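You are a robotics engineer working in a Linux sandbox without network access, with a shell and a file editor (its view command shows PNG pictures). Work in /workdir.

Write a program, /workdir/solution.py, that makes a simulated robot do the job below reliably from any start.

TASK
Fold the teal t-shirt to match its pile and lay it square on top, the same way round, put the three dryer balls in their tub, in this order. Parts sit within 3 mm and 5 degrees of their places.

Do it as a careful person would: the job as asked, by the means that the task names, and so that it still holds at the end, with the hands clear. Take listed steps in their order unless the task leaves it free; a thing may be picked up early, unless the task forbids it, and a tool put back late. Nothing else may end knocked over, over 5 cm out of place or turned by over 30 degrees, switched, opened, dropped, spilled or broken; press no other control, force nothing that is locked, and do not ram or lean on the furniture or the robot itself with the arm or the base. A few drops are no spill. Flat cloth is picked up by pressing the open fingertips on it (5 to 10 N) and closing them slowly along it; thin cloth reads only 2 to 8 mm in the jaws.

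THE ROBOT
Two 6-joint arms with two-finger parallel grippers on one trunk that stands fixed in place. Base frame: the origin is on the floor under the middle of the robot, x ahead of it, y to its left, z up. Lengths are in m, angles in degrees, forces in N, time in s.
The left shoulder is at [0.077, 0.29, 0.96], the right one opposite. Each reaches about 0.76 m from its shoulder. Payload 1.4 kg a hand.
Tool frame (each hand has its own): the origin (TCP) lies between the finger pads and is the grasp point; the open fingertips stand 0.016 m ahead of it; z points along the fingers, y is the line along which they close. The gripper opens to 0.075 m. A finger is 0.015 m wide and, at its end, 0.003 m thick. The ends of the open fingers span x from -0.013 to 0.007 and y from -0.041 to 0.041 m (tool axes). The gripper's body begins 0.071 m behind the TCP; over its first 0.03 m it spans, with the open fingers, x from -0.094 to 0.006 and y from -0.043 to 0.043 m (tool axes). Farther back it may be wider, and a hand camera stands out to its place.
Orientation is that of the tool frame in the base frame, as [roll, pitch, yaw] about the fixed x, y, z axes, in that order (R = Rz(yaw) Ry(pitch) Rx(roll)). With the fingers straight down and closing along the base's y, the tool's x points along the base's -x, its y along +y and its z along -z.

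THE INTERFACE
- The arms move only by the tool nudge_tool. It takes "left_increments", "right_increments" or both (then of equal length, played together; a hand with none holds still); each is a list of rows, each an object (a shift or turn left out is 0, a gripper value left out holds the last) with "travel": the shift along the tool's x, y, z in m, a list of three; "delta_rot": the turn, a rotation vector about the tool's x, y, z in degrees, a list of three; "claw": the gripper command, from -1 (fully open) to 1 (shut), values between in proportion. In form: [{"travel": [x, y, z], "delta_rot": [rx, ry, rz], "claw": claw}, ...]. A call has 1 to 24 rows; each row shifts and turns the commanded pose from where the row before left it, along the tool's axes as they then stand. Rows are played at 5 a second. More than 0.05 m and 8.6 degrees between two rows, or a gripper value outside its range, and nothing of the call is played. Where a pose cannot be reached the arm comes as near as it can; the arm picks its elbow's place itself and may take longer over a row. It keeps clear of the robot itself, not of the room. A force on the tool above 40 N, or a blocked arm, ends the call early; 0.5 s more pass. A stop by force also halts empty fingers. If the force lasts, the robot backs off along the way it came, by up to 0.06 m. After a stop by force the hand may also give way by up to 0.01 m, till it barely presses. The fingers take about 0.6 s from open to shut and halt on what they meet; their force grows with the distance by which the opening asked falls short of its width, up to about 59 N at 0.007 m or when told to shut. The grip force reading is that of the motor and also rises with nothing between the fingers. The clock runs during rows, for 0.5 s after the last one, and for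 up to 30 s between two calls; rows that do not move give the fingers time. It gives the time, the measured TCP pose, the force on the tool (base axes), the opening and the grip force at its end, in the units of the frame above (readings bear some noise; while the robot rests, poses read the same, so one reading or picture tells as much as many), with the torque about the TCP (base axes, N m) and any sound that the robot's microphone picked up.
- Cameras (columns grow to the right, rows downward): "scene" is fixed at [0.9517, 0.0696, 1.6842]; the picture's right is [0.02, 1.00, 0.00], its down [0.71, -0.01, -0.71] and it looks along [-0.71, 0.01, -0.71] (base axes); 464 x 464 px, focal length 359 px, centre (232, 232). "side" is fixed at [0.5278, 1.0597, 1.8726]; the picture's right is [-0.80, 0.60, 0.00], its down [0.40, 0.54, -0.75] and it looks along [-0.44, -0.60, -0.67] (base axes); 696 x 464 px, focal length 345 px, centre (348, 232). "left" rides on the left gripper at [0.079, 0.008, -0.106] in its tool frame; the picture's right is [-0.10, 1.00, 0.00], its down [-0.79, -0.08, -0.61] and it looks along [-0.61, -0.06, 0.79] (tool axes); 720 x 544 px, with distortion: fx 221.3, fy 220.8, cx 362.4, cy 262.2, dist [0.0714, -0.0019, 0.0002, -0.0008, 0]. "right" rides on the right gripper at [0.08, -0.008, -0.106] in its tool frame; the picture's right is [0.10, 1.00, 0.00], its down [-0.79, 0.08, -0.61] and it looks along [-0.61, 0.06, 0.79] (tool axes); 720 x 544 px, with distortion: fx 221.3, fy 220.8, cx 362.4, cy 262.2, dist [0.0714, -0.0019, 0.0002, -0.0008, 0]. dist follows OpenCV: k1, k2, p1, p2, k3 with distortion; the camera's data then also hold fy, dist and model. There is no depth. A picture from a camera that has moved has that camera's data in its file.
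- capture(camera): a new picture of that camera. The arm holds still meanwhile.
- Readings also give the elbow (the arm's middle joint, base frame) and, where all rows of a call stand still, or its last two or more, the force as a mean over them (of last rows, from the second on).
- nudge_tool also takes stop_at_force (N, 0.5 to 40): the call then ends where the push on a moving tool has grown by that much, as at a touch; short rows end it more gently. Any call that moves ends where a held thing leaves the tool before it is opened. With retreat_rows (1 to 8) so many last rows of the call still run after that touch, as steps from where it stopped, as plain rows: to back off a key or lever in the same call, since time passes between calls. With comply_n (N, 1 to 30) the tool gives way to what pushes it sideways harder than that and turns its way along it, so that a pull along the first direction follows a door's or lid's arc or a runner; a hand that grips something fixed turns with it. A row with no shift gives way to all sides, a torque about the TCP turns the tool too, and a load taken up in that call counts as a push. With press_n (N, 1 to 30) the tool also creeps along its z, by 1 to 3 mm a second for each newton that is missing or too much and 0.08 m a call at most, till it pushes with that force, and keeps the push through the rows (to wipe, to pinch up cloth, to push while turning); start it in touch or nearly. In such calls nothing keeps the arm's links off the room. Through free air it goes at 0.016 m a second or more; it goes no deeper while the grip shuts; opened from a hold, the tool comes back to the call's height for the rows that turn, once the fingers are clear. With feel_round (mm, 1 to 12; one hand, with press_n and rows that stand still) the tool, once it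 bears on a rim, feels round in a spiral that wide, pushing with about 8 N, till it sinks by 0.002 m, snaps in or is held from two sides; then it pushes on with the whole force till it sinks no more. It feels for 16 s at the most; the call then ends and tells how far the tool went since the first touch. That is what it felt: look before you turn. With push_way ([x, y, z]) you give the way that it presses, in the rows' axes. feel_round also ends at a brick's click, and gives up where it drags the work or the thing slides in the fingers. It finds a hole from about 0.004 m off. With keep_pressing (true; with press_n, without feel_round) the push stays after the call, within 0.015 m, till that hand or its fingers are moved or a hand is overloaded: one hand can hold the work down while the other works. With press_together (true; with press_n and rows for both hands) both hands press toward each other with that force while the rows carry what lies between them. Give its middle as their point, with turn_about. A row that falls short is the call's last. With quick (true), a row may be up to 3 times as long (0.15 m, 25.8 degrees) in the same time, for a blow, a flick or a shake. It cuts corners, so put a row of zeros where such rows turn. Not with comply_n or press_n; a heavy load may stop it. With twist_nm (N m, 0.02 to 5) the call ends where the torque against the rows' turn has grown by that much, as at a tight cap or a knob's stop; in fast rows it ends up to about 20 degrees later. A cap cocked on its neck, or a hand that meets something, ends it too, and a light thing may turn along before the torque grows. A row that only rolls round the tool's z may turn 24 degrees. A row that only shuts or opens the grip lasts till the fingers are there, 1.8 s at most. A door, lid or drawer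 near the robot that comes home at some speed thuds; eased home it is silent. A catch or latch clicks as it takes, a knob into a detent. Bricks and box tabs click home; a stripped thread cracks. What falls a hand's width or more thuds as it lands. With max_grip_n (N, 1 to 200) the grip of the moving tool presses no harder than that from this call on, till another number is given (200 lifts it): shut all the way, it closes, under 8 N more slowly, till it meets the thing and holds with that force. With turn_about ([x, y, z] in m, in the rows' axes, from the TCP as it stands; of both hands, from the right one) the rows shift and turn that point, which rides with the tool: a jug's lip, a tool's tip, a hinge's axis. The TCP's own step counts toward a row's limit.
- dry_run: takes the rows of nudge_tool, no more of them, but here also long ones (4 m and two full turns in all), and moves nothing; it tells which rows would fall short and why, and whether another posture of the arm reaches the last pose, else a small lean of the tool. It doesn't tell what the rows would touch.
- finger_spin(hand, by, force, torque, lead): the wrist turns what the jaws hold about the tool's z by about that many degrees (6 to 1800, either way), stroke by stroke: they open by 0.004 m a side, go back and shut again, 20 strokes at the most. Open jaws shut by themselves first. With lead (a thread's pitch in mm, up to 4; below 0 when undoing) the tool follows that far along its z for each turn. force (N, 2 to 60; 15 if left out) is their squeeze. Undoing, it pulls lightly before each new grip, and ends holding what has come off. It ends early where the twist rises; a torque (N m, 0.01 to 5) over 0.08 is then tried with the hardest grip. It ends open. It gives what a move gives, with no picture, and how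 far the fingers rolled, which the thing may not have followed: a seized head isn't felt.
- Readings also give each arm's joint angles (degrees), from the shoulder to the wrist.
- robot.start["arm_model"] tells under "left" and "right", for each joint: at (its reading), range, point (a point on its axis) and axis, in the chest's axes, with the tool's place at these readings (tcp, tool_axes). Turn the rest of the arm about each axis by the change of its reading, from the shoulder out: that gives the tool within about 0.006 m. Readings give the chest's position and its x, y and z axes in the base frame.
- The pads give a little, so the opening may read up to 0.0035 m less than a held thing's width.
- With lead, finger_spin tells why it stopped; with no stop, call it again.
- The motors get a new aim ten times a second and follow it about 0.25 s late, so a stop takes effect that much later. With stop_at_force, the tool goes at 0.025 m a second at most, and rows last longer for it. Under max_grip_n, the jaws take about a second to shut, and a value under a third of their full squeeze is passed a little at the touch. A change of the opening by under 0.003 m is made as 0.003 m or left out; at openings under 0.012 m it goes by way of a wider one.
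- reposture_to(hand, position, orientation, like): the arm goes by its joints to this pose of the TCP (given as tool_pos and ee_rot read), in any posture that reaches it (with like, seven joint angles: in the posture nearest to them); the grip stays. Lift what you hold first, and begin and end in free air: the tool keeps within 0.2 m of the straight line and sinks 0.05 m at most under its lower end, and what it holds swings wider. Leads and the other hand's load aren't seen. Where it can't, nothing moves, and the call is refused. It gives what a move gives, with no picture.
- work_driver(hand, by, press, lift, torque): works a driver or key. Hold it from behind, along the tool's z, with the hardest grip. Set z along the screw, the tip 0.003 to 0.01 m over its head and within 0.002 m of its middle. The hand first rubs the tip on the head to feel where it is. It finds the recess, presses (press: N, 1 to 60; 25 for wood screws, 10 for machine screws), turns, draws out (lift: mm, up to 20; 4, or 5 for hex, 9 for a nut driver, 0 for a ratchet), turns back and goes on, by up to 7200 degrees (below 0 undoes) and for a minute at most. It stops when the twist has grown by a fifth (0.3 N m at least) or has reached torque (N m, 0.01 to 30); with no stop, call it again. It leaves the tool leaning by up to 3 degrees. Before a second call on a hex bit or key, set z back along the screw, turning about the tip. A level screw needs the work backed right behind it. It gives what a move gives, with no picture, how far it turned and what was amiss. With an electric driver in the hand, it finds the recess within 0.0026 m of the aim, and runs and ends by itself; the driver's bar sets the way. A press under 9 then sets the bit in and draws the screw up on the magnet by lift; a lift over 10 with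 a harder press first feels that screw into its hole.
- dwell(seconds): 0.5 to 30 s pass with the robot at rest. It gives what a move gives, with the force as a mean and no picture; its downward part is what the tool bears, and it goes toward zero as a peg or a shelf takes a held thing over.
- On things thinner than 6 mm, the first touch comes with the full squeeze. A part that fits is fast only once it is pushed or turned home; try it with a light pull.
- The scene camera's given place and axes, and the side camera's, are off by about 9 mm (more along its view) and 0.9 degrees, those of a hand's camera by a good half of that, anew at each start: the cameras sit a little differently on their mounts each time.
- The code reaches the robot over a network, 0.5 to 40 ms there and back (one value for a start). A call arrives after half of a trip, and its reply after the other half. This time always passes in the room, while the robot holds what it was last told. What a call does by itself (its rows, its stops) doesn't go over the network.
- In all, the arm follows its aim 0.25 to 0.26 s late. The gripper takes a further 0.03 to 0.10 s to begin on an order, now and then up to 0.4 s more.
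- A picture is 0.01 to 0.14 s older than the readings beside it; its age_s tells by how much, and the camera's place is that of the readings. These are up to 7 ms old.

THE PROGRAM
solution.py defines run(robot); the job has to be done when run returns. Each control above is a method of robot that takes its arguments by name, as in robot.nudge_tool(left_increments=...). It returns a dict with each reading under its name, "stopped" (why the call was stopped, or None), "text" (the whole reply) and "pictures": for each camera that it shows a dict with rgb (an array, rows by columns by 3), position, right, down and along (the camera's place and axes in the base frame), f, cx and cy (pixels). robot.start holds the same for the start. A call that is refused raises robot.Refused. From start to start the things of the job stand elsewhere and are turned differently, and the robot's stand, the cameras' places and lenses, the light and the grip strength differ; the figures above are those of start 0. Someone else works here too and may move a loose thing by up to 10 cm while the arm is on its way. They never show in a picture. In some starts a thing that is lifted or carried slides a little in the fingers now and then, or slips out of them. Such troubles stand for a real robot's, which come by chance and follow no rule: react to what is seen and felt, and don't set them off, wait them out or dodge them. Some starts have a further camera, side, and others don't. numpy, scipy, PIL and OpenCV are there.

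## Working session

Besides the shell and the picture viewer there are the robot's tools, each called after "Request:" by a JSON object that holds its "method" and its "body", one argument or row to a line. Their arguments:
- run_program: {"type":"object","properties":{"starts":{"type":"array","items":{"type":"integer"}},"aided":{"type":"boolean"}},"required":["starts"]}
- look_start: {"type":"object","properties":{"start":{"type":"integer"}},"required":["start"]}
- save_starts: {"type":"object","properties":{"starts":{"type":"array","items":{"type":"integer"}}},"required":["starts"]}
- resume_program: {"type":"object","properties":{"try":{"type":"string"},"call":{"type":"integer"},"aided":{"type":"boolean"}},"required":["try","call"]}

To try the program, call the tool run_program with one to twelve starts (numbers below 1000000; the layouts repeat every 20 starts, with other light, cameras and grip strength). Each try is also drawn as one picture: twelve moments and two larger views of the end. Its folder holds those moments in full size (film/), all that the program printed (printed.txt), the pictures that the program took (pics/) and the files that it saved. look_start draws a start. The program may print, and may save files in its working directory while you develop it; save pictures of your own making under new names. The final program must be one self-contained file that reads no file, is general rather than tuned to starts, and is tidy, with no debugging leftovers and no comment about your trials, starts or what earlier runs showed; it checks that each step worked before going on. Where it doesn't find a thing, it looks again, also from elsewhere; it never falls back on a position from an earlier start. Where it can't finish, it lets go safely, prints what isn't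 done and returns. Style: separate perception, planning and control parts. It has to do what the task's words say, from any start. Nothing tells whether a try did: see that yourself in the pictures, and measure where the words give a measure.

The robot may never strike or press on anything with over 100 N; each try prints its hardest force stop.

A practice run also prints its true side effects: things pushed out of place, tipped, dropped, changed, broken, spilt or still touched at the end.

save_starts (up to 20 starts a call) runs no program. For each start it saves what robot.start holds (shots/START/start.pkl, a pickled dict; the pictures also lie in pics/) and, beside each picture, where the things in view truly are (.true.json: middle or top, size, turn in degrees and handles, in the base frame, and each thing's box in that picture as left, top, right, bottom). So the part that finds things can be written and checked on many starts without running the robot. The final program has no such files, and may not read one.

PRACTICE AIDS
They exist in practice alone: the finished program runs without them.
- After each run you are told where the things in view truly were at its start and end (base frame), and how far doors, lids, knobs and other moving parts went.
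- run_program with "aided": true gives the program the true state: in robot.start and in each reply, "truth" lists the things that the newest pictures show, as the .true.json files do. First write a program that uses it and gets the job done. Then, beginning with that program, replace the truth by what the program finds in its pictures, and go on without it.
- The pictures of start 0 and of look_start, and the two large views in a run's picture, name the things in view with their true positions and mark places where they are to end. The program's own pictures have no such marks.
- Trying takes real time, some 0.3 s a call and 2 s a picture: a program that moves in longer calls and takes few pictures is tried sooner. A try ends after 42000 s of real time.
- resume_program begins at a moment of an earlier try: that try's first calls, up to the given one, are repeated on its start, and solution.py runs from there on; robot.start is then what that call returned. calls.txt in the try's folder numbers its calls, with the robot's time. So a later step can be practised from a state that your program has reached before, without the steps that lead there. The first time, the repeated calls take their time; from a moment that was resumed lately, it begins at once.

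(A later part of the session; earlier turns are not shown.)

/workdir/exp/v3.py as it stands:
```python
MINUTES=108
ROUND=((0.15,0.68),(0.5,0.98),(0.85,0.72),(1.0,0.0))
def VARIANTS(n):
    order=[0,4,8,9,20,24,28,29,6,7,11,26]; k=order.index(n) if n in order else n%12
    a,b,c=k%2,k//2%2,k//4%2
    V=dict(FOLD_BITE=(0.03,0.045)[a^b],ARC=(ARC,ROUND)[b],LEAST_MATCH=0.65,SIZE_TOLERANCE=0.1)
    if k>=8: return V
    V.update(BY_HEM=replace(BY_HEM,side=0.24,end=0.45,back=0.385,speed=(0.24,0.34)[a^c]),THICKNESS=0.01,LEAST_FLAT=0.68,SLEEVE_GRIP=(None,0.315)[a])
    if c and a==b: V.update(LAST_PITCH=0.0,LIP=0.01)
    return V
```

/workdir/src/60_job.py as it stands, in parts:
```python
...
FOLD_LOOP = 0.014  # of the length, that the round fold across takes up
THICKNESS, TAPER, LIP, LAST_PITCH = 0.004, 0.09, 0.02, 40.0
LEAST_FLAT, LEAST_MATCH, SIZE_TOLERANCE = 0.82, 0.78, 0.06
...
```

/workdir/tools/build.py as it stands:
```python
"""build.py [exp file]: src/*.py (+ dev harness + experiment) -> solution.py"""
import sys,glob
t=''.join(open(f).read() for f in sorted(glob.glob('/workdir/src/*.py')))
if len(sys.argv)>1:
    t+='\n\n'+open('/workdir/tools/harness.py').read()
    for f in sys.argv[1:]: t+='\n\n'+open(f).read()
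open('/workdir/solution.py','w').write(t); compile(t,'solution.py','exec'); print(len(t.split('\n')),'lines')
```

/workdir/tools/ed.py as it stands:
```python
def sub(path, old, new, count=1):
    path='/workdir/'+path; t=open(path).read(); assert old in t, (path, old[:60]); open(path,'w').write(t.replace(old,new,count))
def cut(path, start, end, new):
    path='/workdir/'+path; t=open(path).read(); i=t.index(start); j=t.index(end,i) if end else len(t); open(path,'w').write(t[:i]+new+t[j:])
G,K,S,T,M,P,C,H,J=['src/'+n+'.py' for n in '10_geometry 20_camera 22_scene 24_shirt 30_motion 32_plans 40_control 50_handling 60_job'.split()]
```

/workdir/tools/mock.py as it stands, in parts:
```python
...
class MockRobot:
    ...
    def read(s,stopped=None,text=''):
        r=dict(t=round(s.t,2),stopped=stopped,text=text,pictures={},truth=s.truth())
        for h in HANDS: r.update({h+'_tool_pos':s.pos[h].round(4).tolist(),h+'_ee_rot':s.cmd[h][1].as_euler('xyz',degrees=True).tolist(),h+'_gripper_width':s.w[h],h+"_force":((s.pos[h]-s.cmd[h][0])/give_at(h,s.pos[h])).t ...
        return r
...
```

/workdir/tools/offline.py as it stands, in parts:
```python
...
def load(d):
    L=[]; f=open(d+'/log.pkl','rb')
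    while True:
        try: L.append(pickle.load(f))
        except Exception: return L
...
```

```bash
cd /workdir; python - <<'E'
exec(open('tools/ed.py').read())
sub(J,"0.004, 0.09, 0.02, 40.0","0.004, 0.09, 0.015, 15.0")
E
(STATE=packet OMP_NUM_THREADS=1 python tools/mockrun.py v3,c2 0 8 20 24 28 29 2>&1 | grep -v ^min) & (STATE=packet PY=0.245 OMP_NUM_THREADS=1 python tools/mockrun.py v3,c2 4 9 6 7 11 26 2>&1 | grep -v ^min); wait; sed -n '/== stack/,/== balls/p' /tmp/mock/m_start0/notes.txt | cut -c1-330
```

```text
51 t=42 PRINT Done: the shirt lies on its pile and the balls are in their tub.
51 t=43 PRINT Done: the shirt lies on its pile and the balls are in their tub.
52 t=43 PRINT Done: the shirt lies on its pile and the balls are in their tub.
51 t=43 PRINT Done: the shirt lies on its pile and the balls are in their tub.
52 t=44 PRINT Done: the shirt lies on its pile and the balls are in their tub.
52 t=43 PRINT Done: the shirt lies on its pile and the balls are in their tub.
0 real 5 sim 42 awake 14 []
8 real 5 sim 43 awake 14 []
20 real 5 sim 43 awake 14 []
24 real 5 sim 43 awake 14 []
28 real 5 sim 44 awake 14 []
29 real 4 sim 43 awake 14 []
52 t=44 PRINT Done: the shirt lies on its pile and the balls are in their tub.
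52 t=44 PRINT Done: the shirt lies on its pile and the balls are in their tub.
51 t=43 PRINT Done: the shirt lies on its pile and the balls are in their tub.
52 t=44 PRINT Done: the shirt lies on its pile and the balls are in their tub.
51 t=43 PRINT Done: the shirt lies on its pile and the balls are in their tub.
51 t=43 PRINT Done: the shirt lies on its pile and the balls are in their tub.
4 real 5 sim 44 awake 15 []
9 real 5 sim 44 awake 14 []
6 real 5 sim 43 awake 14 []
7 real 5 sim 44 awake 14 []
11 real 5 sim 43 awake 15 []
26 real 4 sim 43 awake 14 []
15 t=10 == stack min 0 ([[247, 224, 742], [244, 168, 742], [364, 248, 742], [356, 128, 742], [253, 195, 742]], 0.75)
22 t=13   pile Box([0.406, -0.381] hd -5.0 L 0.229 W 0.204)
28 t=16   box Box([0.356, 0.189] hd -4.0 L 0.228 W 0.191) match 0.97 length 0.228
34 t=20   closer [0.474, 0.258] [3.0, -0.0] slant -0.0 lean 15
35 t=20   closer [0.464, 0.102] [3.0, -0.0] slant -0.0 lean 27
36 t=22   pressed [('left', 6.4, [0.0, 0.0, 0.017], 0.741), ('right', 6.9, [0.0, 0.0, 0.028], 0.741)]
37 t=25   held {'left': [0.467, 0.255], 'right': [0.457, 0.106]} [(0.004, 15, -90), (0.004, 27, 82)] ([[260, 246, 742], [255, 158, 742], [381, 255, 742], [372, 117, 742], [263, 193, 742]], 0.75)
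39 t=27   carried [[[0.371, 0.265, 0.919], [0.36, 0.109, 0.919]], [[0.404, 0.263, 1.073], [0.394, 0.107, 1.073]]] at [[0.404, 0.26, 1.073], [0.394, 0.11, 1.073]] [0.004, 0.004] ([[366, 246, 863], [364, 123, 865], [372, 120, 904], [386, 251, 903], [377, 186, 875]], 0.75)
42 t=35   carried [[[0.37, -0.301, 1.083], [0.356, -0.456, 1.083]], [[0.511, -0.313, 1.033], [0.497, -0.469, 1.033]], [[0.31, -0.296, 0.803], [0.296, -0.451, 0.803]]] at [[0.31, -0.299, 0.803], [0.296, -0.448, 0.803]] [0.004, 0.004] ([[446, -336, 783], [446, -404, 783], [444, -446, 783], [456, -307, 786], [430, -400, 792]], 0.75
44 t=37   let go ([[444, -336, 783], [444, -402, 783], [444, -445, 783], [461, -294, 783], [422, -397, 785]], 0.75)
44 t=37 == check_stack min 0 ([[444, -336, 783], [444, -402, 783], [444, -445, 783], [461, -294, 783], [422, -397, 785]], 0.75)
51 t=42 == balls [{'name': 'teal t-shirt', 'own_corners': [[0.444, -0.336, 0.783], [0.444, -0.402, 0.783], [0.444, -0.445, 0.783], [0.461, -0.294, 0.783]], 'neck': [0.422, -0.397, 0.785], 'centre': [0.38, -0.376, 0.791], 'lies_open': 0, 'top_z': 0.75}]
```

```bash
cd /workdir; sed -i 's/^MINUTES=108/MINUTES=116/' exp/v3.py; python tools/build.py exp/v3.py exp/c2.py; python -c "import ast;ast.parse(open('solution.py').read())"; wc -l solution.py; cat tools/harness.py | cut -c1-220
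```

```text
1950 lines
1949 solution.py
import os, sys, time, pickle, traceback
class Late(BaseException): pass
class Logged:
    "records every call in log.pkl"
    def __init__(s,robot,minutes=None):
        s.robot=robot; s.start=robot.start; s.Refused=robot.Refused; s.n=0; s.t0=time.time(); s.minutes=minutes
        s.truth=robot.start.get('truth'); s.now=robot.start.get('t',0); s.f=open('log.pkl','wb'); s.txt=open('notes.txt','w')
        tag=os.path.basename(os.getcwd()); s.number=int(tag.split('start')[1].split('_')[0]) if 'start' in tag else 0
        s.dump({'name':'start',**{a:b for a,b in robot.start.items() if a!='pictures'}})
    def dump(s,e): pickle.dump(e,s.f); s.f.flush()
    def note(s,*a): s.txt.write(' '.join(map(str,(f'{s.n} t={s.now:.0f}',*a)))+'\n'); s.txt.flush()
    def thing(s,name): return [t for t in s.truth if t['name']==name]
    def __getattr__(s,name):
        def call(**k):
            if s.minutes and time.time()-s.t0>60*s.minutes: s.minutes=None; raise Late()
            t=time.time(); r=getattr(s.robot,name)(**k); s.n+=1
            e={a:b for a,b in r.items() if a!='pictures'}; f=sys._getframe(1); st=[]
            while f and len(st)<8: st.append(f.f_code.co_name); f=f.f_back
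            e.update(name=name,args=k,real=time.time()-t,n=s.n,stack=st[::-1])
            if name=='capture': e['cam']={a:b for a,b in r['pictures'][k['camera']].items() if a!='rgb'}
            if r.get('truth'): s.truth=r['truth']
            s.now=r.get('t',s.now); s.dump(e); return r
        return call
```

Request:
{"method": "run_program", "body": {
  "starts": [0,4,8,9,20,24,28,29,6,7,11,26],
  "aided": true
}}

```text
start 0: the program ran to its end; ended at 350 s after 398 calls; force stops 0; side effects: wash tee is still touched; picture: runs/013_start0/film.png
truly, at the start (base frame, m): teal t-shirt middle [0.421, 0.2, 0.775], its own corners (two of the hem, then the upper outer ends) [[0.502, 0.195, 0.742], [0.426, 0.177, 0.741], [0.404, 0.298, 0.741], [0.482, 0.127, 0.743]], the middle of its top edge [0.33, 0.253, 0.741], 17% lying open; dryer ball middle [0.55, -0.11, 0.773], turned -90.0 degrees; dryer ball middle [0.535, -0.19, 0.773], turned -50.0 degrees; dryer ball middle [0.47, -0.13, 0.773], turned -10.0 degrees; folded teal t-shirt middle [0.414, -0.381, 0.771], turned -84.0 degrees; folded teal t-shirt middle [0.428, -0.383, 0.75], turned -86.0 degrees
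truly, at the end (base frame, m): teal t-shirt middle [0.472, 0.26, 0.745], its own corners (two of the hem, then the upper outer ends) [[0.572, 0.552, 0.757], [0.366, 0.315, 0.746], [0.59, 0.017, 0.743], [0.252, 0.361, 0.742]], the middle of its top edge [0.381, 0.11, 0.747], 60% lying open; dryer ball middle [0.55, -0.11, 0.773], turned -90.0 degrees; dryer ball middle [0.535, -0.19, 0.773], turned -50.0 degrees; dryer ball middle [0.47, -0.13, 0.773], turned -10.0 degrees; dryer ball board middle [0.59, -0.15, 0.744], turned -90.0 degrees; ball tub middle [0.675, -0.15, 0.769], turned -90.0 degrees; toothbrush parts board middle [0.52, 0.283, 0.472], turned -90.0 degrees; folded teal t-shirt middle [0.414, -0.381, 0.771], turned -84.0 degrees; folded teal t-shirt middle [0.428, -0.383, 0.75], turned -86.0 degrees; red shorts middle [0.712, -0.395, 0.773], its own corners (two of the hem, then the upper outer ends) [[0.663, -0.384, 0.741], [0.669, -0.502, 0.741], [0.778, -0.514, 0.744], [0.804, -0.366, 0.743]], the middle of its top edge [0.733, -0.471, 0.741], 18% lying open
late
min 116

start 4: the program ran to its end; ended at 342 s after 408 calls; force stops 0; side effects: wash tee is still touched; picture: runs/013_start4/film.png
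truly, at the start (base frame, m): teal t-shirt middle [0.421, 0.2, 0.775], its own corners (two of the hem, then the upper outer ends) [[0.502, 0.195, 0.742], [0.426, 0.177, 0.741], [0.404, 0.298, 0.741], [0.482, 0.127, 0.743]], the middle of its top edge [0.33, 0.253, 0.741], 17% lying open; dryer ball middle [0.55, -0.11, 0.773], turned -90.0 degrees; dryer ball middle [0.535, -0.19, 0.773], turned -50.0 degrees; dryer ball middle [0.47, -0.13, 0.773], turned -10.0 degrees; folded teal t-shirt middle [0.368, -0.387, 0.771], turned -88.0 degrees; folded teal t-shirt middle [0.378, -0.394, 0.75], turned -91.0 degrees
truly, at the end (base frame, m): teal t-shirt middle [0.511, 0.237, 0.747], its own corners (two of the hem, then the upper outer ends) [[0.259, 0.413, 0.742], [0.272, 0.079, 0.742], [0.643, 0.014, 0.743], [0.621, 0.5, 0.756]], the middle of its top edge [0.612, 0.231, 0.784], 83% lying open; dryer ball middle [0.55, -0.11, 0.773], turned -90.0 degrees; dryer ball middle [0.535, -0.19, 0.773], turned -50.0 degrees; dryer ball middle [0.47, -0.13, 0.773], turned -10.0 degrees; ball tub middle [0.675, -0.15, 0.769], turned -90.0 degrees; dryer ball board middle [0.59, -0.15, 0.744], turned -90.0 degrees; red shorts middle [0.712, -0.395, 0.773], its own corners (two of the hem, then the upper outer ends) [[0.663, -0.384, 0.741], [0.669, -0.502, 0.741], [0.778, -0.514, 0.744], [0.804, -0.366, 0.743]], the middle of its top edge [0.733, -0.471, 0.741], 18% lying open
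late
min 117

start 8: the program ran to its end; ended at 358 s after 403 calls; force stops 0; side effects: wash tee is still touched; picture: runs/013_start8/film.png
truly, at the start (base frame, m): teal t-shirt middle [0.421, 0.2, 0.775], its own corners (two of the hem, then the upper outer ends) [[0.502, 0.195, 0.742], [0.426, 0.177, 0.741], [0.404, 0.298, 0.741], [0.482, 0.127, 0.743]], the middle of its top edge [0.33, 0.253, 0.741], 17% lying open; dryer ball middle [0.55, -0.11, 0.773], turned -90.0 degrees; dryer ball middle [0.535, -0.19, 0.773], turned -50.0 degrees; dryer ball middle [0.47, -0.13, 0.773], turned -10.0 degrees; folded teal t-shirt middle [0.372, -0.38, 0.771], turned -90.0 degrees; folded teal t-shirt middle [0.382, -0.388, 0.75], turned -92.0 degrees; dryer ball board middle [0.59, -0.15, 0.744], turned -90.0 degrees; ball tub middle [0.675, -0.15, 0.769], turned -90.0 degrees
truly, at the end (base frame, m): teal t-shirt middle [0.398, 0.31, 0.773], its own corners (two of the hem, then the upper outer ends) [[0.442, 0.053, 0.836], [0.42, 0.118, 0.799], [0.375, 0.425, 0.762], [0.392, 0.264, 0.741]], the middle of its top edge [0.342, 0.507, 0.785], 34% lying open; dryer ball middle [0.55, -0.11, 0.773], turned -90.0 degrees; dryer ball middle [0.535, -0.19, 0.773], turned -50.0 degrees; dryer ball middle [0.47, -0.13, 0.773], turned -10.0 degrees; dryer ball board middle [0.59, -0.15, 0.744], turned -90.0 degrees; ball tub middle [0.675, -0.15, 0.769], turned -90.0 degrees; folded teal t-shirt middle [0.372, -0.38, 0.771], turned -90.0 degrees
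late
min 117

start 9: the program ran to its end; ended at 354 s after 436 calls; force stops 0; side effects: none; picture: runs/013_start9/film.png
truly, at the start (base frame, m): teal t-shirt middle [0.421, 0.2, 0.775], its own corners (two of the hem, then the upper outer ends) [[0.502, 0.195, 0.742], [0.426, 0.177, 0.741], [0.404, 0.298, 0.741], [0.482, 0.127, 0.743]], the middle of its top edge [0.33, 0.253, 0.741], 17% lying open; dryer ball middle [0.55, -0.11, 0.773], turned -90.0 degrees; dryer ball middle [0.535, -0.19, 0.773], turned -50.0 degrees; dryer ball middle [0.47, -0.13, 0.773], turned -10.0 degrees; folded teal t-shirt middle [0.379, -0.385, 0.771], turned -86.0 degrees; folded teal t-shirt middle [0.392, -0.389, 0.75], turned -88.0 degrees
truly, at the end (base frame, m): teal t-shirt middle [0.506, 0.318, 0.747], its own corners (two of the hem, then the upper outer ends) [[0.569, 0.007, 0.748], [0.368, 0.238, 0.742], [0.615, 0.541, 0.75], [0.308, 0.258, 0.742]], the middle of its top edge [0.449, 0.502, 0.744], 56% lying open; dryer ball middle [0.55, -0.11, 0.773], turned -90.0 degrees; dryer ball middle [0.535, -0.19, 0.773], turned -50.0 degrees; dryer ball middle [0.47, -0.13, 0.773], turned -10.0 degrees; dryer ball board middle [0.59, -0.15, 0.744], turned -90.0 degrees; ball tub middle [0.675, -0.15, 0.769], turned -90.0 degrees; folded teal t-shirt middle [0.379, -0.385, 0.771], turned -86.0 degrees; folded teal t-shirt middle [0.392, -0.389, 0.75], turned -88.0 degrees; red shorts middle [0.712, -0.395, 0.773], its own corners (two of the hem, then the upper outer ends) [[0.663, -0.384, 0.741], [0.669, -0.502, 0.741], [0.778, -0.514, 0.744], [0.804, -0.366, 0.743]], the middle of its top edge [0.733, -0.471, 0.741], 18% lying open
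late
min 116

start 20: the program ran to its end; ended at 332 s after 405 calls; force stops 0; side effects: wash tee is still touched; picture: runs/013_start20/film.png
truly, at the start (base frame, m): teal t-shirt middle [0.421, 0.2, 0.775], its own corners (two of the hem, then the upper outer ends) [[0.502, 0.195, 0.742], [0.426, 0.177, 0.741], [0.404, 0.298, 0.741], [0.482, 0.127, 0.743]], the middle of its top edge [0.33, 0.253, 0.741], 17% lying open; dryer ball middle [0.55, -0.11, 0.773], turned -90.0 degrees; dryer ball middle [0.535, -0.19, 0.773], turned -50.0 degrees; dryer ball middle [0.47, -0.13, 0.773], turned -10.0 degrees; folded teal t-shirt middle [0.414, -0.381, 0.771], turned -84.0 degrees; folded teal t-shirt middle [0.428, -0.383, 0.75], turned -86.0 degrees
truly, at the end (base frame, m): teal t-shirt middle [0.166, 0.26, 1.034], its own corners (two of the hem, then the upper outer ends) [[0.187, 0.439, 0.801], [0.179, 0.128, 0.775], [0.172, 0.002, 1.132], [0.12, 0.484, 1.174]], the middle of its top edge [0.141, 0.232, 1.197], 14% lying open; dryer ball middle [0.55, -0.11, 0.773], turned -90.0 degrees; dryer ball middle [0.535, -0.19, 0.773], turned -50.0 degrees; dryer ball middle [0.47, -0.13, 0.773], turned -10.0 degrees
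late
min 117

start 24: the program ran to its end; ended at 372 s after 443 calls; force stops 0; side effects: none; picture: runs/013_start24/film.png
truly, at the start (base frame, m): teal t-shirt middle [0.421, 0.2, 0.775], its own corners (two of the hem, then the upper outer ends) [[0.502, 0.195, 0.742], [0.426, 0.177, 0.741], [0.404, 0.298, 0.741], [0.482, 0.127, 0.743]], the middle of its top edge [0.33, 0.253, 0.741], 17% lying open; dryer ball middle [0.55, -0.11, 0.773], turned -90.0 degrees; dryer ball middle [0.535, -0.19, 0.773], turned -50.0 degrees; dryer ball middle [0.47, -0.13, 0.773], turned -10.0 degrees; folded teal t-shirt middle [0.368, -0.387, 0.771], turned -88.0 degrees; folded teal t-shirt middle [0.378, -0.394, 0.75], turned -91.0 degrees
truly, at the end (base frame, m): teal t-shirt middle [0.313, -0.36, 0.793], its own corners (two of the hem, then the upper outer ends) [[0.359, -0.306, 0.783], [0.403, -0.417, 0.786], [0.338, -0.372, 0.806], [0.308, -0.275, 0.741]], the middle of its top edge [0.447, -0.388, 0.783], 25% lying open; dryer ball middle [0.638, -0.181, 0.777], turned -83.0 degrees; dryer ball middle [0.693, -0.194, 0.777], turned -171.0 degrees; dryer ball middle [0.713, -0.149, 0.776], turned -123.0 degrees; folded teal t-shirt middle [0.368, -0.387, 0.771], turned -88.0 degrees; folded teal t-shirt middle [0.378, -0.394, 0.75], turned -91.0 degrees
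min 112

start 28: the program ran to its end; ended at 361 s after 412 calls; force stops 0; side effects: none; picture: runs/013_start28/film.png
truly, at the start (base frame, m): teal t-shirt middle [0.421, 0.2, 0.775], its own corners (two of the hem, then the upper outer ends) [[0.502, 0.195, 0.742], [0.426, 0.177, 0.741], [0.404, 0.298, 0.741], [0.482, 0.127, 0.743]], the middle of its top edge [0.33, 0.253, 0.741], 17% lying open; dryer ball middle [0.55, -0.11, 0.773], turned -90.0 degrees; dryer ball middle [0.535, -0.19, 0.773], turned -50.0 degrees; dryer ball middle [0.47, -0.13, 0.773], turned -10.0 degrees; folded teal t-shirt middle [0.372, -0.38, 0.771], turned -90.0 degrees; folded teal t-shirt middle [0.382, -0.388, 0.75], turned -92.0 degrees
truly, at the end (base frame, m): teal t-shirt middle [0.551, 0.261, 0.747], its own corners (two of the hem, then the upper outer ends) [[0.286, 0.376, 0.744], [0.356, 0.05, 0.742], [0.639, 0.068, 0.767], [0.62, 0.464, 0.741]], the middle of its top edge [0.611, 0.301, 0.746], 77% lying open; dryer ball middle [0.55, -0.11, 0.773], turned -90.0 degrees; dryer ball middle [0.535, -0.19, 0.773], turned -50.0 degrees; dryer ball middle [0.47, -0.13, 0.773], turned -10.0 degrees; folded teal t-shirt middle [0.372, -0.38, 0.771], turned -90.0 degrees; folded teal t-shirt middle [0.382, -0.388, 0.75], turned -92.0 degrees
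late
min 116

start 29: the program ran to its end; ended at 347 s after 430 calls; force stops 0; side effects: wash tee is still touched; picture: runs/013_start29/film.png
truly, at the start (base frame, m): teal t-shirt middle [0.421, 0.2, 0.775], its own corners (two of the hem, then the upper outer ends) [[0.502, 0.195, 0.742], [0.426, 0.177, 0.741], [0.404, 0.298, 0.741], [0.482, 0.127, 0.743]], the middle of its top edge [0.33, 0.253, 0.741], 17% lying open; dryer ball middle [0.55, -0.11, 0.773], turned -90.0 degrees; dryer ball middle [0.535, -0.19, 0.773], turned -50.0 degrees; dryer ball middle [0.47, -0.13, 0.773], turned -10.0 degrees; folded teal t-shirt middle [0.379, -0.385, 0.771], turned -86.0 degrees; folded teal t-shirt middle [0.392, -0.389, 0.75], turned -88.0 degrees; dryer ball board middle [0.59, -0.15, 0.744], turned -90.0 degrees; ball tub middle [0.675, -0.15, 0.769], turned -90.0 degrees
truly, at the end (base frame, m): teal t-shirt middle [0.388, 0.285, 0.755], its own corners (two of the hem, then the upper outer ends) [[0.432, 0.538, 0.76], [0.438, 0.303, 0.742], [0.429, 0.048, 0.753], [0.296, 0.233, 0.746]], the middle of its top edge [0.323, 0.205, 0.744], 40% lying open; dryer ball middle [0.55, -0.11, 0.773], turned -90.0 degrees; dryer ball middle [0.535, -0.19, 0.773], turned -50.0 degrees; dryer ball middle [0.47, -0.13, 0.773], turned -10.0 degrees; dryer ball board middle [0.59, -0.15, 0.744], turned -90.0 degrees; ball tub middle [0.675, -0.15, 0.769], turned -90.0 degrees; folded teal t-shirt middle [0.379, -0.385, 0.771], turned -86.0 degrees; folded teal t-shirt middle [0.392, -0.389, 0.75], turned -88.0 degrees
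late
min 116

start 6: the program ran to its end; ended at 391 s after 429 calls; force stops 0; side effects: wash tee is still touched; picture: runs/013_start6/film.png
truly, at the start (base frame, m): teal t-shirt middle [0.421, 0.2, 0.775], its own corners (two of the hem, then the upper outer ends) [[0.502, 0.195, 0.742], [0.426, 0.177, 0.741], [0.404, 0.298, 0.741], [0.482, 0.127, 0.743]], the middle of its top edge [0.33, 0.253, 0.741], 17% lying open; dryer ball middle [0.55, -0.11, 0.773], turned -90.0 degrees; dryer ball middle [0.535, -0.19, 0.773], turned -50.0 degrees; dryer ball middle [0.47, -0.13, 0.773], turned -10.0 degrees; folded teal t-shirt middle [0.411, -0.371, 0.771], turned -91.0 degrees; folded teal t-shirt middle [0.42, -0.381, 0.75], turned -94.0 degrees
truly, at the end (base frame, m): teal t-shirt middle [0.172, 0.263, 1.019], its own corners (two of the hem, then the upper outer ends) [[0.168, 0.413, 1.253], [0.171, 0.089, 1.247], [0.135, 0.087, 0.867], [0.193, 0.442, 0.872]], the middle of its top edge [0.162, 0.272, 0.799], 10% lying open; dryer ball middle [0.55, -0.11, 0.773], turned -90.0 degrees; dryer ball middle [0.535, -0.19, 0.773], turned -50.0 degrees; dryer ball middle [0.47, -0.13, 0.773], turned -10.0 degrees
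truly, parts that move: dehumidifier switch turns from 0 (shut) to 50 (open) degrees: -0 at the start, -0 to -0 on the way, -0 at the end
late
min 116

start 7: the program ran to its end; ended at 413 s after 459 calls; force stops 0; side effects: wash tee is still touched; picture: runs/013_start7/film.png
truly, at the start (base frame, m): teal t-shirt middle [0.421, 0.2, 0.775], its own corners (two of the hem, then the upper outer ends) [[0.502, 0.195, 0.742], [0.426, 0.177, 0.741], [0.404, 0.298, 0.741], [0.482, 0.127, 0.743]], the middle of its top edge [0.33, 0.253, 0.741], 17% lying open; dryer ball middle [0.55, -0.11, 0.773], turned -90.0 degrees; dryer ball middle [0.535, -0.19, 0.773], turned -50.0 degrees; dryer ball middle [0.47, -0.13, 0.773], turned -10.0 degrees; folded teal t-shirt middle [0.385, -0.386, 0.771], turned -85.0 degrees; folded teal t-shirt middle [0.399, -0.389, 0.75], turned -88.0 degrees
truly, at the end (base frame, m): teal t-shirt middle [0.453, 0.268, 0.749], its own corners (two of the hem, then the upper outer ends) [[0.659, 0.421, 0.764], [0.633, 0.114, 0.753], [0.344, 0.282, 0.753], [0.312, 0.321, 0.789]], the middle of its top edge [0.236, 0.239, 0.742], 62% lying open; dryer ball middle [0.55, -0.11, 0.773], turned -90.0 degrees; dryer ball middle [0.535, -0.19, 0.773], turned -50.0 degrees; dryer ball middle [0.47, -0.13, 0.773], turned -10.0 degrees; folded teal t-shirt middle [0.385, -0.386, 0.771], turned -85.0 degrees; folded teal t-shirt middle [0.399, -0.389, 0.75], turned -88.0 degrees
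late
min 116

start 11: the program ran to its end; ended at 345 s after 412 calls; force stops 0; side effects: none; picture: runs/013_start11/film.png
truly, at the start (base frame, m): teal t-shirt middle [0.421, 0.2, 0.775], its own corners (two of the hem, then the upper outer ends) [[0.502, 0.195, 0.742], [0.426, 0.177, 0.741], [0.404, 0.298, 0.741], [0.482, 0.127, 0.743]], the middle of its top edge [0.33, 0.253, 0.741], 17% lying open; dryer ball middle [0.55, -0.11, 0.773], turned -90.0 degrees; dryer ball middle [0.535, -0.19, 0.773], turned -50.0 degrees; dryer ball middle [0.47, -0.13, 0.773], turned -10.0 degrees; folded teal t-shirt middle [0.427, -0.379, 0.771], turned -91.0 degrees; folded teal t-shirt middle [0.436, -0.388, 0.75], turned -94.0 degrees
truly, at the end (base frame, m): teal t-shirt middle [0.466, 0.275, 0.751], its own corners (two of the hem, then the upper outer ends) [[0.712, 0.249, 0.742], [0.639, 0.36, 0.754], [0.309, 0.256, 0.769], [0.43, 0.19, 0.744]], the middle of its top edge [0.389, 0.291, 0.753], 63% lying open; dryer ball middle [0.55, -0.11, 0.773], turned -90.0 degrees; dryer ball middle [0.535, -0.19, 0.773], turned -50.0 degrees; dryer ball middle [0.47, -0.13, 0.773], turned -10.0 degrees; folded teal t-shirt middle [0.427, -0.379, 0.771], turned -91.0 degrees; folded teal t-shirt middle [0.436, -0.388, 0.75], turned -94.0 degrees
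late
min 116

start 26: the program ran to its end; ended at 380 s after 444 calls; force stops 0; side effects: wash tee is still touched; picture: runs/013_start26/film.png
truly, at the start (base frame, m): teal t-shirt middle [0.421, 0.2, 0.775], its own corners (two of the hem, then the upper outer ends) [[0.502, 0.195, 0.742], [0.426, 0.177, 0.741], [0.404, 0.298, 0.741], [0.482, 0.127, 0.743]], the middle of its top edge [0.33, 0.253, 0.741], 17% lying open; dryer ball middle [0.55, -0.11, 0.773], turned -90.0 degrees; dryer ball middle [0.535, -0.19, 0.773], turned -50.0 degrees; dryer ball middle [0.47, -0.13, 0.773], turned -10.0 degrees; folded teal t-shirt middle [0.411, -0.371, 0.771], turned -91.0 degrees; folded teal t-shirt middle [0.42, -0.381, 0.75], turned -94.0 degrees
truly, at the end (base frame, m): teal t-shirt middle [0.362, 0.305, 0.758], its own corners (two of the hem, then the upper outer ends) [[0.341, 0.115, 0.743], [0.397, 0.081, 0.743], [0.366, 0.309, 0.79], [0.353, 0.384, 0.741]], the middle of its top edge [0.393, 0.52, 0.793], 31% lying open; dryer ball middle [0.55, -0.11, 0.773], turned -90.0 degrees; dryer ball middle [0.535, -0.19, 0.773], turned -50.0 degrees; dryer ball middle [0.47, -0.13, 0.773], turned -10.0 degrees; dryer ball board middle [0.59, -0.15, 0.744], turned -90.0 degrees
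late
min 116
```

```bash
cd /workdir; for n in 0 4 8 9 20 24 28 29 6 7 11 26; do echo "-- $n: $(grep -E '==|PRINT' runs/013_start$n/notes.txt | sed -E 's/^[0-9]+ t=[0-9]+ //; s/ \(\[\[.*//; s/== //; s/ min /@/; s/\[\{.*//' | tr '\n' ';' | cut -c1-700)"; done; cat tools/cache.sh tools/tops.py | cut -c1-250; (time bash tools/cache.sh 013) 2>&1 | tail -4
```

```text
-- 0: open_up@1;spread_out@25;spread_out@35;PRINT spread_out: the hands cannot carry the shirt that way;spread_out@44;spread_out@55;PRINT spread_out: the hands cannot carry the shirt that way;spread_out@66;PRINT starting over: the shirt would come to lie front up;open_up@66;spread_out@86;spread_out@95;PRINT starting over: the shirt would come to lie front up;open_up@96;spread_out@111;
-- 4: open_up@1;spread_out@23;PRINT starting over: the shirt does not come open;open_up@23;spread_out@51;spread_out@61;PRINT spread_out: the hands cannot carry the shirt that way;spread_out@69;PRINT starting over: the shirt would come to lie front up;open_up@69;spread_out@86;spread_out@96;PRINT starting over: the shirt would come to lie front up;open_up@96;spread_out@111;
-- 8: open_up@1;spread_out@24;spread_out@34;PRINT spread_out: the hands cannot carry the shirt that way;spread_out@42;PRINT starting over: the shirt would come to lie front up;open_up@43;spread_out@61;spread_out@72;PRINT starting over: the shirt does not come open;open_up@72;spread_out@88;spread_out@99;PRINT spread_out: the hands cannot carry the shirt that way;spread_out@108;PRINT starting over: the shirt would come to lie front up;open_up@108;
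-- 9: open_up@1;spread_out@23;spread_out@31;PRINT spread_out: the hands cannot carry the shirt that way;spread_out@38;PRINT starting over: the shirt would come to lie front up;open_up@39;spread_out@55;spread_out@66;PRINT starting over: the shirt does not come open;open_up@66;spread_out@84;spread_out@93;PRINT spread_out: the hands cannot carry the shirt that way;spread_out@101;PRINT starting over: the shirt would come to lie front up;open_up@101;
-- 20: open_up@1;spread_out@23;PRINT starting over: the shirt does not come open;open_up@23;spread_out@38;spread_out@47;PRINT starting over: the shirt would come to lie front up;open_up@47;spread_out@66;spread_out@80;PRINT spread_out: the hands cannot carry the shirt that way;spread_out@88;PRINT starting over: the shirt would come to lie front up;open_up@89;spread_out@111;
-- 24: open_up@1;spread_out@24;spread_out@33;PRINT starting over: the shirt does not come open;open_up@34;spread_out@47;spread_out@59;measure@69;fold_sleeves@70;fold_hem@86;stack@87;check_stack@107;balls ;PRINT Done: the shirt lies on its pile and the balls are in their tub.;
-- 28: open_up@1;spread_out@24;spread_out@33;PRINT spread_out: the hands cannot carry the shirt that way;spread_out@43;PRINT starting over: the shirt would come to lie front up;open_up@43;spread_out@61;spread_out@72;PRINT starting over: the shirt would come to lie front up;open_up@72;spread_out@88;spread_out@99;PRINT spread_out: the hands cannot carry the shirt that way;spread_out@108;spread_out@116;
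-- 29: open_up@1;spread_out@21;spread_out@29;PRINT spread_out: the hands cannot carry the shirt that way;spread_out@36;PRINT starting over: the shirt would come to lie front up;open_up@37;spread_out@53;spread_out@63;PRINT starting over: the shirt does not come open;open_up@64;spread_out@84;spread_out@92;PRINT spread_out: the hands cannot carry the shirt that way;spread_out@101;PRINT starting over: the shirt would come to lie front up;open_up@101;
-- 6: open_up@1;spread_out@23;spread_out@32;measure@42;fold_sleeves@42;fold_hem@54;PRINT fold_hem: the left hand gets no cloth between its fingers;fold_hem@59;PRINT fold_hem: the left hand gets no cloth between its fingers;fold_hem@64;PRINT fold_hem: the left hand gets no cloth between its fingers;PRINT starting over: the step does not come off;open_up@67;spread_out@102;spread_out@111;
-- 7: open_up@1;spread_out@23;spread_out@32;measure@41;fold_sleeves@41;fold_hem@53;PRINT fold_hem: the left hand gets no cloth between its fingers;fold_hem@58;PRINT fold_hem: the left hand gets no cloth between its fingers;fold_hem@61;PRINT fold_hem: the left hand gets no cloth between its fingers;PRINT starting over: the step does not come off;open_up@63;spread_out@90;spread_out@100;measure@108;fold_sleeves@109;
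-- 11: open_up@1;spread_out@24;spread_out@33;measure@42;fold_sleeves@42;fold_hem@55;fold_across@67;PRINT fold_across: the left hand cannot get at the shirt;PRINT starting over: the step does not come off;open_up@67;spread_out@92;PRINT starting over: the shirt does not come open;open_up@92;spread_out@108;PRINT spread_out: the shirt has slipped out of a hand;spread_out@116;
-- 26: open_up@1;spread_out@25;spread_out@34;measure@43;spread_out@44;spread_out@54;measure@64;fold_sleeves@64;fold_hem@76;fold_across@86;PRINT fold_across: the left hand cannot get at the shirt;PRINT starting over: the step does not come off;open_up@86;spread_out@107;PRINT starting over: the shirt does not come open;open_up@108;
ls -d runs/$1_start* | OMP_NUM_THREADS=1 xargs -P2 -I{} python -c "
import sys; __name__='x'; exec(open('/workdir/tools/tops.py').read()); cached('{}')"
"tops.py out.png ncols scale [step,step] dir [dir..]: every changed look at the shirt, from above, truth marked"
import sys
exec(open('/workdir/tools/offline.py').read())
STEPS=('open_up','lay_flat','draw_up','measure','fold_sides','spread_out','fold_sleeves','fold_hem','fold_across','stack','check_stack','fetch')
def cached(d):
    c='/tmp/vc/'+d.strip('/').replace('/','_')+'.pkl'; os.makedirs('/tmp/vc',exist_ok=True)
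    if not os.path.exists(c): pickle.dump([vars(v) for v in views(d,2)],open(c,'wb'))
    V=[]
    for s in pickle.load(open(c,'rb')): v=View.__new__(View); vars(v).update(s); V.append(v)
    return V
def shirt_truth(v):
    t=[x for x in (v.truth or []) if x['name']=='teal t-shirt']; return np.array(t[0]['own_corners']+[t[0]['neck']]) if t else None
def looks(d,hand='left'):
    V=cached(d); out=[]; last=None
    W=[v for v in V if 'find' in v.stack and v.hand==hand]; i=0
    while i+1<len(W):
        a,b=W[i],W[i+1]
        if b.n-a.n>3: i+=1; continue
        i+=2; P=shirt_truth(b)
        if P is not None and last is not None and abs(P-last).max()<0.004: continue
        last=P; out.append((a,b,P))
    return out
def top(vs,P,g,h=0.744):
    im=show(from_above(vs,g,h)[0])
    if P is not None:
        for p,s in zip(P,'HHSSN'):
            r,c=np.array(g.shape)-1-g.cell(p); cv2.circle(im,(int(c),int(r)),2,(0,0,255),-1); cv2.putText(im,s,(int(c)+3,int(r)-3),0,0.4,(0,0,255),1)
    return im
if __name__=='__main__':
    g=Grid((0.14,-0.12),(0.74,0.62),0.002); ims=[]; L=[]; A=sys.argv[4:]; want=None
    if not os.path.isdir(A[0]): want=A.pop(0).split(',')
    for d in A:
        for a,b,P in looks(d)[1:]:
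            st=[s for s in a.stack if s in STEPS][-1:] or ['?']
            if want and st[0] not in want: continue
            ims.append(top([a,b],P,g)); L.append(f"{d.split('start')[1]} n{a.n} {st[0]}")
    mont(ims,int(sys.argv[2]),sys.argv[1],float(sys.argv[3]),L)

real	0m21.320s
user	0m35.713s
sys	0m3.426s
```

```bash
cd /workdir; grep -B22 -m1 'cannot carry' runs/013_start0/notes.txt | cut -c1-330; echo; grep -B6 -m1 'cannot carry' runs/013_start9/notes.txt | cut -c1-330;  python - <<'E'
import pickle
for n in (0,9):
    f=open(f'/workdir/runs/013_start{n}/log.pkl','rb'); k=0
    while True:
        try: e=pickle.load(f)
        except EOFError: break
        if e['name']=='dry_run' and 'fall short' in e['text'] and k<2: print(n,e['n'],e['stack'][-4:],e['text'][:500]); k+=1
E
```

```text
98 t=92   carried [[[0.334, 0.213, 0.829], [0.586, 0.048, 0.843]]] at [[0.335, 0.21, 0.827], [0.587, 0.047, 0.846]] [0.002, 0.0036] ([[563, 488, 748], [496, 281, 742], [551, 53, 854], [358, 275, 798], [468, 63, 800]], 0.855)
100 t=94   carried [[[0.36, 0.403, 1.212], [0.36, 0.101, 1.212]]] at [[0.36, 0.398, 1.209], [0.361, 0.101, 1.209]] [0.002, 0.0034] ([[392, 404, 807], [348, 115, 817], [379, 90, 1207], [366, 469, 1183], [317, 205, 1184]], 1.224)
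102 t=95   carried [[[0.36, 0.413, 1.212], [0.36, 0.091, 1.212]]] at [[0.359, 0.406, 1.21], [0.36, 0.094, 1.212]] [0.002, 0.0034] ([[402, 404, 811], [360, 112, 819], [375, 85, 1207], [364, 474, 1180], [316, 207, 1194]], 1.225)
104 t=96   carried [[[0.36, 0.423, 1.212], [0.36, 0.081, 1.212]]] at [[0.36, 0.413, 1.207], [0.36, 0.088, 1.21]] [0.002, 0.0034] ([[414, 402, 811], [375, 112, 818], [374, 78, 1205], [368, 477, 1175], [321, 207, 1189]], 1.222)
106 t=96   hung [0.412, 0.39, 0.31, 0.455, 0.09, 0.24, 0.0] [0.325, {'left': -124.486, 'right': -56.375}] ([[416, 401, 812], [370, 112, 817], [374, 78, 1205], [368, 477, 1175], [320, 207, 1189]], 1.222)
108 t=98   carried [[[0.205, 0.414, 1.192], [0.205, 0.09, 1.192]]] at [[0.208, 0.408, 1.19], [0.209, 0.098, 1.195]] [0.002, 0.0034] ([[213, 410, 794], [199, 116, 803], [228, 87, 1192], [207, 471, 1161], [169, 206, 1179]], 1.206)
110 t=102   carried [[[0.295, 0.414, 1.112], [0.295, 0.09, 1.112]], [[0.635, 0.414, 0.81], [0.635, 0.09, 0.81]], [[0.675, 0.414, 0.76], [0.675, 0.09, 0.76]]] at [[0.673, 0.409, 0.759], [0.675, 0.098, 0.776]] [0.002, 0.0032] ([[301, 386, 742], [333, 85, 745], [688, 83, 763], [641, 453, 741], [629, 207, 756]], 0.78)
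115 t=106   let go ([[301, 386, 743], [333, 85, 744], [690, 70, 754], [648, 452, 741], [636, 186, 746]], 0.776)
115 t=106 == spread_out min 35 ([[301, 386, 743], [333, 85, 744], [690, 70, 754], [648, 452, 741], [636, 186, 746]], 0.776)
122 t=112   spread Spread(ov 0.842 dbl 1 o [0.023, 0.396] hd -10 shr 0.96) print 41.2
128 t=117   closer [0.284, 0.37] [4.0, 2.0] slant 1.6 lean 3
129 t=117   closer [0.336, 0.084] [-4.0, 14.0] slant -3.5 lean 4
131 t=120   pressed [('left', 7.2, [0.0, -0.001, 0.008], 0.742), ('right', 10.1, [0.007, 0.005, 0.03], 0.748)]
132 t=121   held {'left': [0.294, 0.366], 'right': [0.354, 0.104]} [(0.0026, 3, 60), (0.0027, 8, -30)] ([[298, 390, 741], [347, 105, 741], [689, 70, 754], [647, 453, 742], [636, 187, 746]], 0.776)
134 t=123   carried [[[0.298, 0.368, 0.832], [0.35, 0.118, 0.839]]] at [[0.297, 0.365, 0.831], [0.354, 0.119, 0.843]] [0.0026, 0.0027] ([[297, 374, 823], [350, 109, 835], [681, 76, 754], [629, 456, 742], [627, 192, 746]], 0.851)
136 t=124   carried [[[0.36, 0.38, 1.27], [0.36, 0.124, 1.27]]] at [[0.359, 0.379, 1.268], [0.358, 0.125, 1.263]] [0.0026, 0.0027] ([[356, 395, 1276], [352, 132, 1244], [365, 107, 886], [298, 419, 920], [339, 272, 821]], 1.296)
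138 t=125   carried [[[0.36, 0.39, 1.27], [0.36, 0.114, 1.27]]] at [[0.358, 0.389, 1.268], [0.359, 0.115, 1.263]] [0.0026, 0.0027] ([[356, 403, 1275], [353, 123, 1243], [370, 99, 885], [339, 405, 914], [351, 265, 820]], 1.295)
140 t=126   carried [[[0.36, 0.4, 1.27], [0.36, 0.104, 1.27]]] at [[0.357, 0.395, 1.267], [0.36, 0.107, 1.264]] [0.0026, 0.0027] ([[355, 409, 1275], [353, 115, 1245], [401, 93, 889], [349, 404, 912], [374, 259, 824]], 1.295)
142 t=127   carried [[[0.36, 0.41, 1.27], [0.36, 0.094, 1.27]]] at [[0.356, 0.4, 1.267], [0.357, 0.099, 1.27]] [0.0026, 0.0027] ([[354, 413, 1275], [350, 107, 1251], [390, 96, 893], [331, 404, 913], [357, 251, 828]], 1.295)
144 t=127   hung [0.47, 0.335, 0.24, 0.45, 0.0, 0.24, 0.385] [0.301, {'left': 48.318, 'right': -41.624}] ([[354, 413, 1275], [350, 107, 1251], [389, 95, 894], [332, 406, 913], [358, 251, 828]], 1.295)
146 t=129   carried [[[0.25, 0.333, 1.25], [0.25, 0.031, 1.25]]] at [[0.248, 0.328, 1.25], [0.254, 0.036, 1.252]] [0.0026, 0.0027] ([[242, 341, 1256], [244, 39, 1235], [262, 15, 877], [193, 316, 901], [219, 175, 812]], 1.276)
148 t=133   carried [[[0.25, 0.333, 1.17], [0.25, 0.031, 1.17]], [[0.63, 0.333, 0.81], [0.63, 0.031, 0.81]], [[0.67, 0.333, 0.775], [0.67, 0.031, 0.775]]] at [[0.667, 0.326, 0.777], [0.667, 0.038, 0.779]] [0.0026, 0.0026] ([[671, 335, 777], [664, 35, 760], [353, -14, 747], [321, 312, 753], [272, 145, 744]], 0.795)
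149 t=133 PRINT spread_out: the hands cannot carry the shirt that way

137 t=116   carried [[[0.36, 0.403, 1.268], [0.36, 0.113, 1.268]]] at [[0.358, 0.402, 1.267], [0.357, 0.116, 1.266]] [0.0028, 0.0023] ([[346, 407, 1290], [356, 119, 1262], [323, 83, 894], [289, 444, 927], [323, 300, 824]], 1.307)
139 t=117   carried [[[0.36, 0.413, 1.268], [0.36, 0.103, 1.268]]] at [[0.358, 0.41, 1.264], [0.357, 0.106, 1.266]] [0.0028, 0.0023] ([[346, 414, 1287], [355, 110, 1263], [339, 88, 894], [305, 445, 925], [355, 298, 824]], 1.304)
141 t=118   carried [[[0.36, 0.423, 1.268], [0.36, 0.093, 1.268]]] at [[0.357, 0.415, 1.264], [0.358, 0.1, 1.262]] [0.0028, 0.0023] ([[346, 419, 1286], [355, 105, 1258], [393, 80, 892], [325, 466, 923], [367, 304, 823]], 1.304)
143 t=118   hung [0.47, 0.335, 0.24, 0.45, 0.0, 0.34, 0.385] [0.315, {'right': -223.591, 'left': 46.516}] ([[346, 419, 1286], [355, 105, 1258], [390, 79, 893], [327, 465, 922], [370, 304, 823]], 1.304)
145 t=120   carried [[[0.25, 0.346, 1.248], [0.25, 0.03, 1.248]]] at [[0.251, 0.346, 1.247], [0.249, 0.035, 1.246]] [0.0028, 0.0023] ([[237, 345, 1270], [247, 39, 1246], [241, 8, 876], [192, 386, 908], [215, 229, 808]], 1.287)
147 t=123   carried [[[0.25, 0.346, 1.168], [0.25, 0.03, 1.168]], [[0.63, 0.346, 0.807], [0.63, 0.03, 0.807]], [[0.67, 0.346, 0.772], [0.67, 0.03, 0.772]]] at [[0.667, 0.339, 0.777], [0.666, 0.042, 0.779]] [0.0028, 0.0023] ([[689, 347, 831], [668, 37, 780], [358, -17, 748], [387, 474, 754], [287, 223, 743]], 0.843)
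148 t=123 PRINT spread_out: the hands cannot carry the shirt that way
0 149 ['lay_out', 'new', 'carry', 'can_go'] left hand would fall short: row 10 (row 10: the arm would meet the robot's body; short by 0.012 m and 2.0 degrees; no clear posture reaches the last pose from here; it does with the tool turned by [-10.0, 10.0, -6.0] degrees about the base axes)
right hand would fall short: row 10 (row 10: the arm would meet the robot's body; short by 0.015 m and 2.0 degrees; no clear posture reaches the last pose from here; it does with the tool turned by [-1.0, 15.0, -1.0] degrees about the base axes)
0 230 ['lay_out', 'new', 'carry', 'can_go'] left hand would fall short: row 10 (row 10: the arm would meet the robot's body; short by 0.018 m and 2.0 degrees; no clear posture reaches the last pose from here; it does with the tool turned by [-8.0, 12.0, -4.0] degrees about the base axes)
right hand would fall short: row 10 (row 10: the arm would meet the robot's body; short by 0.018 m and 2.0 degrees; no clear posture reaches the last pose from here; it does with the tool turned by [-2.0, 15.0, -1.0] degrees about the base axes)
9 148 ['lay_out', 'new', 'carry', 'can_go'] left hand would fall short: row 11 (row 11: the arm would meet the robot's body; short by 0.014 m and 2.0 degrees; no clear posture reaches the last pose from here; it does with the tool turned by [-9.0, 10.0, -5.0] degrees about the base axes)
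9 277 ['new', 'open_up', 'choose_grip', 'can_go'] right hand would fall short: row 7 (row 7: the arm would meet the robot's body; short by 0.006 m and 0.0 degrees; no clear posture reaches the last pose from here; it does with the tool turned by [-14.0, 6.0, 2.0] degrees about the base axes)
```

```bash
cd /workdir; python tools/tops.py view/a.png 6 0.85 measure,fold_sleeves,fold_hem,fold_across,stack runs/013_start{24,6,7,11,26}; sed -n '/== measure/,/== balls/p' runs/013_start24/notes.txt | cut -c1-300
```

```text
260 t=214 == measure min 69 ([[266, 355, 750], [266, 19, 746], [321, -38, 753], [305, 397, 742], [276, 133, 742]], 0.769)
267 t=220   spread Spread(ov 0.882 dbl 1 o [0.008, 0.228] hd 3 shr 0.92) print 0.0
267 t=220   first body Box([0.489, 0.167] hd -174.5 L 0.475 W 0.356) length 0.225
267 t=220 == fold_sleeves min 70 ([[266, 355, 750], [266, 19, 746], [321, -38, 753], [305, 397, 742], [276, 133, 742]], 0.769)
273 t=224   body Box([0.489, 0.167] hd -174.5 L 0.475 W 0.356) shoulders [0.215, 0.223]
277 t=227   closer [0.432, -0.052] [-4.0, -8.0] slant 6.0 lean 14
278 t=229   pressed [('left', 12.5, [-0.003, -0.002, 0.029], 0.746)]
279 t=230   held {'left': [0.434, -0.046]} [(0.0014, 17, 7)] ([[266, 354, 754], [266, 19, 746], [329, -31, 755], [305, 397, 742], [276, 132, 742]], 0.769)
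281 t=233   carried [[[0.43, -0.028, 0.792]], [[0.43, 0.012, 0.797]], [[0.429, 0.077, 0.792]]] at [[0.447, 0.064, 0.785]] [0.0012] ([[266, 354, 753], [267, 19, 748], [332, 29, 771], [305, 397, 742], [276, 132, 742]], 0.8)
283 t=234   fold edge 0.144
285 t=235   carried [[[0.429, 0.141, 0.788]], [[0.429, 0.158, 0.772]]] at [[0.427, 0.156, 0.769]] [0.0012] ([[266, 354, 753], [266, 70, 776], [349, 134, 749], [305, 397, 742], [276, 132, 742]], 0.795)
289 t=237   let go ([[266, 354, 753], [265, 60, 775], [349, 134, 749], [305, 397, 742], [276, 132, 742]], 0.791)
295 t=242   body Box([0.489, 0.167] hd -174.5 L 0.475 W 0.356) shoulders [0.113, 0.222]
299 t=245   closer [0.394, 0.36] [4.0, 8.0] slant 2.9 lean 5
301 t=247   pressed [('left', 9.4, [0.002, -0.001, 0.016], 0.741)]
302 t=249   held {'left': [0.397, 0.351]} [(0.0026, 4, 7)] ([[271, 359, 747], [266, 63, 775], [351, 137, 749], [312, 403, 747], [275, 135, 742]], 0.792)
304 t=251   carried [[[0.405, 0.335, 0.792]], [[0.412, 0.3, 0.792]], [[0.423, 0.241, 0.792]]] at [[0.424, 0.239, 0.792]] [0.0026] ([[347, 307, 750], [267, 63, 775], [351, 138, 749], [400, 304, 760], [275, 135, 742]], 0.818)
306 t=252   fold edge 0.139
308 t=253   carried [[[0.436, 0.171, 0.788]], [[0.439, 0.154, 0.772]]] at [[0.437, 0.153, 0.774]] [0.0026] ([[369, 239, 774], [267, 62, 774], [352, 136, 749], [418, 228, 784], [275, 135, 742]], 0.796)
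312 t=256   let go ([[367, 244, 774], [267, 62, 774], [352, 136, 749], [417, 233, 782], [275, 135, 742]], 0.793)
312 t=256 == fold_hem min 86 ([[367, 244, 774], [267, 62, 774], [352, 136, 749], [417, 233, 782], [275, 135, 742]], 0.793)
318 t=260   body Box([0.491, 0.167] hd -174.5 L 0.475 W 0.356) shoulders [0.113, 0.081]
324 t=264   body Box([0.491, 0.167] hd -174.5 L 0.475 W 0.356) shoulders [0.112, 0.083]
324 t=264 == stack min 87 ([[367, 244, 774], [267, 62, 774], [352, 136, 749], [417, 233, 782], [275, 135, 742]], 0.793)
333 t=270   pile Box([0.353, -0.381] hd 1.0 L 0.224 W 0.202)
339 t=274   box Box([0.38, 0.141] hd 6.0 L 0.242 W 0.197) match 0.91 length 0.248
345 t=279   closer [0.494, 0.23] [-18.0, -2.0] slant -5.4 lean 13
346 t=279   closer [0.494, 0.076] [-5.0, -0.0] slant -3.0 lean 32
347 t=282   pressed [('left', 13.8, [-0.002, 0.002, 0.024], 0.749), ('right', 7.8, [0.005, 0.009, 0.03], 0.744)]
348 t=287   held {'left': [0.483, 0.231], 'right': [0.489, 0.086]} [(0.006, 16, -82), (0.0052, 33, -270)] ([[395, 249, 774], [299, 67, 776], [376, 140, 749], [447, 236, 766], [274, 136, 743]], 0.798)
352 t=290   carried [[[0.357, 0.221, 0.935], [0.377, 0.072, 0.935]], [[0.393, 0.224, 1.087], [0.413, 0.075, 1.087]]] at [[0.394, 0.222, 1.08], [0.41, 0.075, 1.081]] [0.0052, 0.005] ([[329, 154, 938], [321, 131, 916], [405, 140, 985], [335, 252, 976], [383, 140, 856]], 1.133)
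357 t=300   carried [[[0.294, -0.301, 1.097], [0.305, -0.451, 1.097]], [[0.506, -0.297, 1.047], [0.517, -0.447, 1.047]], [[0.234, -0.302, 0.797], [0.245, -0.452, 0.797]]] at [[0.24, -0.313, 0.817], [0.247, -0.447, 0.799]] [0.005, 0.0048] ([[359, -305, 783], [403, -417, 786], [337, -374, 806], [307, 
362 t=302   let go ([[359, -306, 783], [403, -417, 786], [338, -372, 806], [308, -275, 741], [447, -388, 783]], 0.826)
362 t=302 == check_stack min 107 ([[359, -306, 783], [403, -417, 786], [338, -372, 806], [308, -275, 741], [447, -388, 783]], 0.826)
371 t=308 == balls [{'name': 'teal t-shirt', 'centre': [0.313, -0.36, 0.793], 'corners': [[0.234, -0.256, 0.778], [0.204, -0.446, 0.782], [0.444, -0.447, 0.787], [0.457, -0.328, 0.786]], 'top_z': 0.826, 'own_corners': [[0.359, -0.306, 0.783], [0.403, -0.417, 0.786], [0.338, -0.372, 0.806], [0.308, -
```

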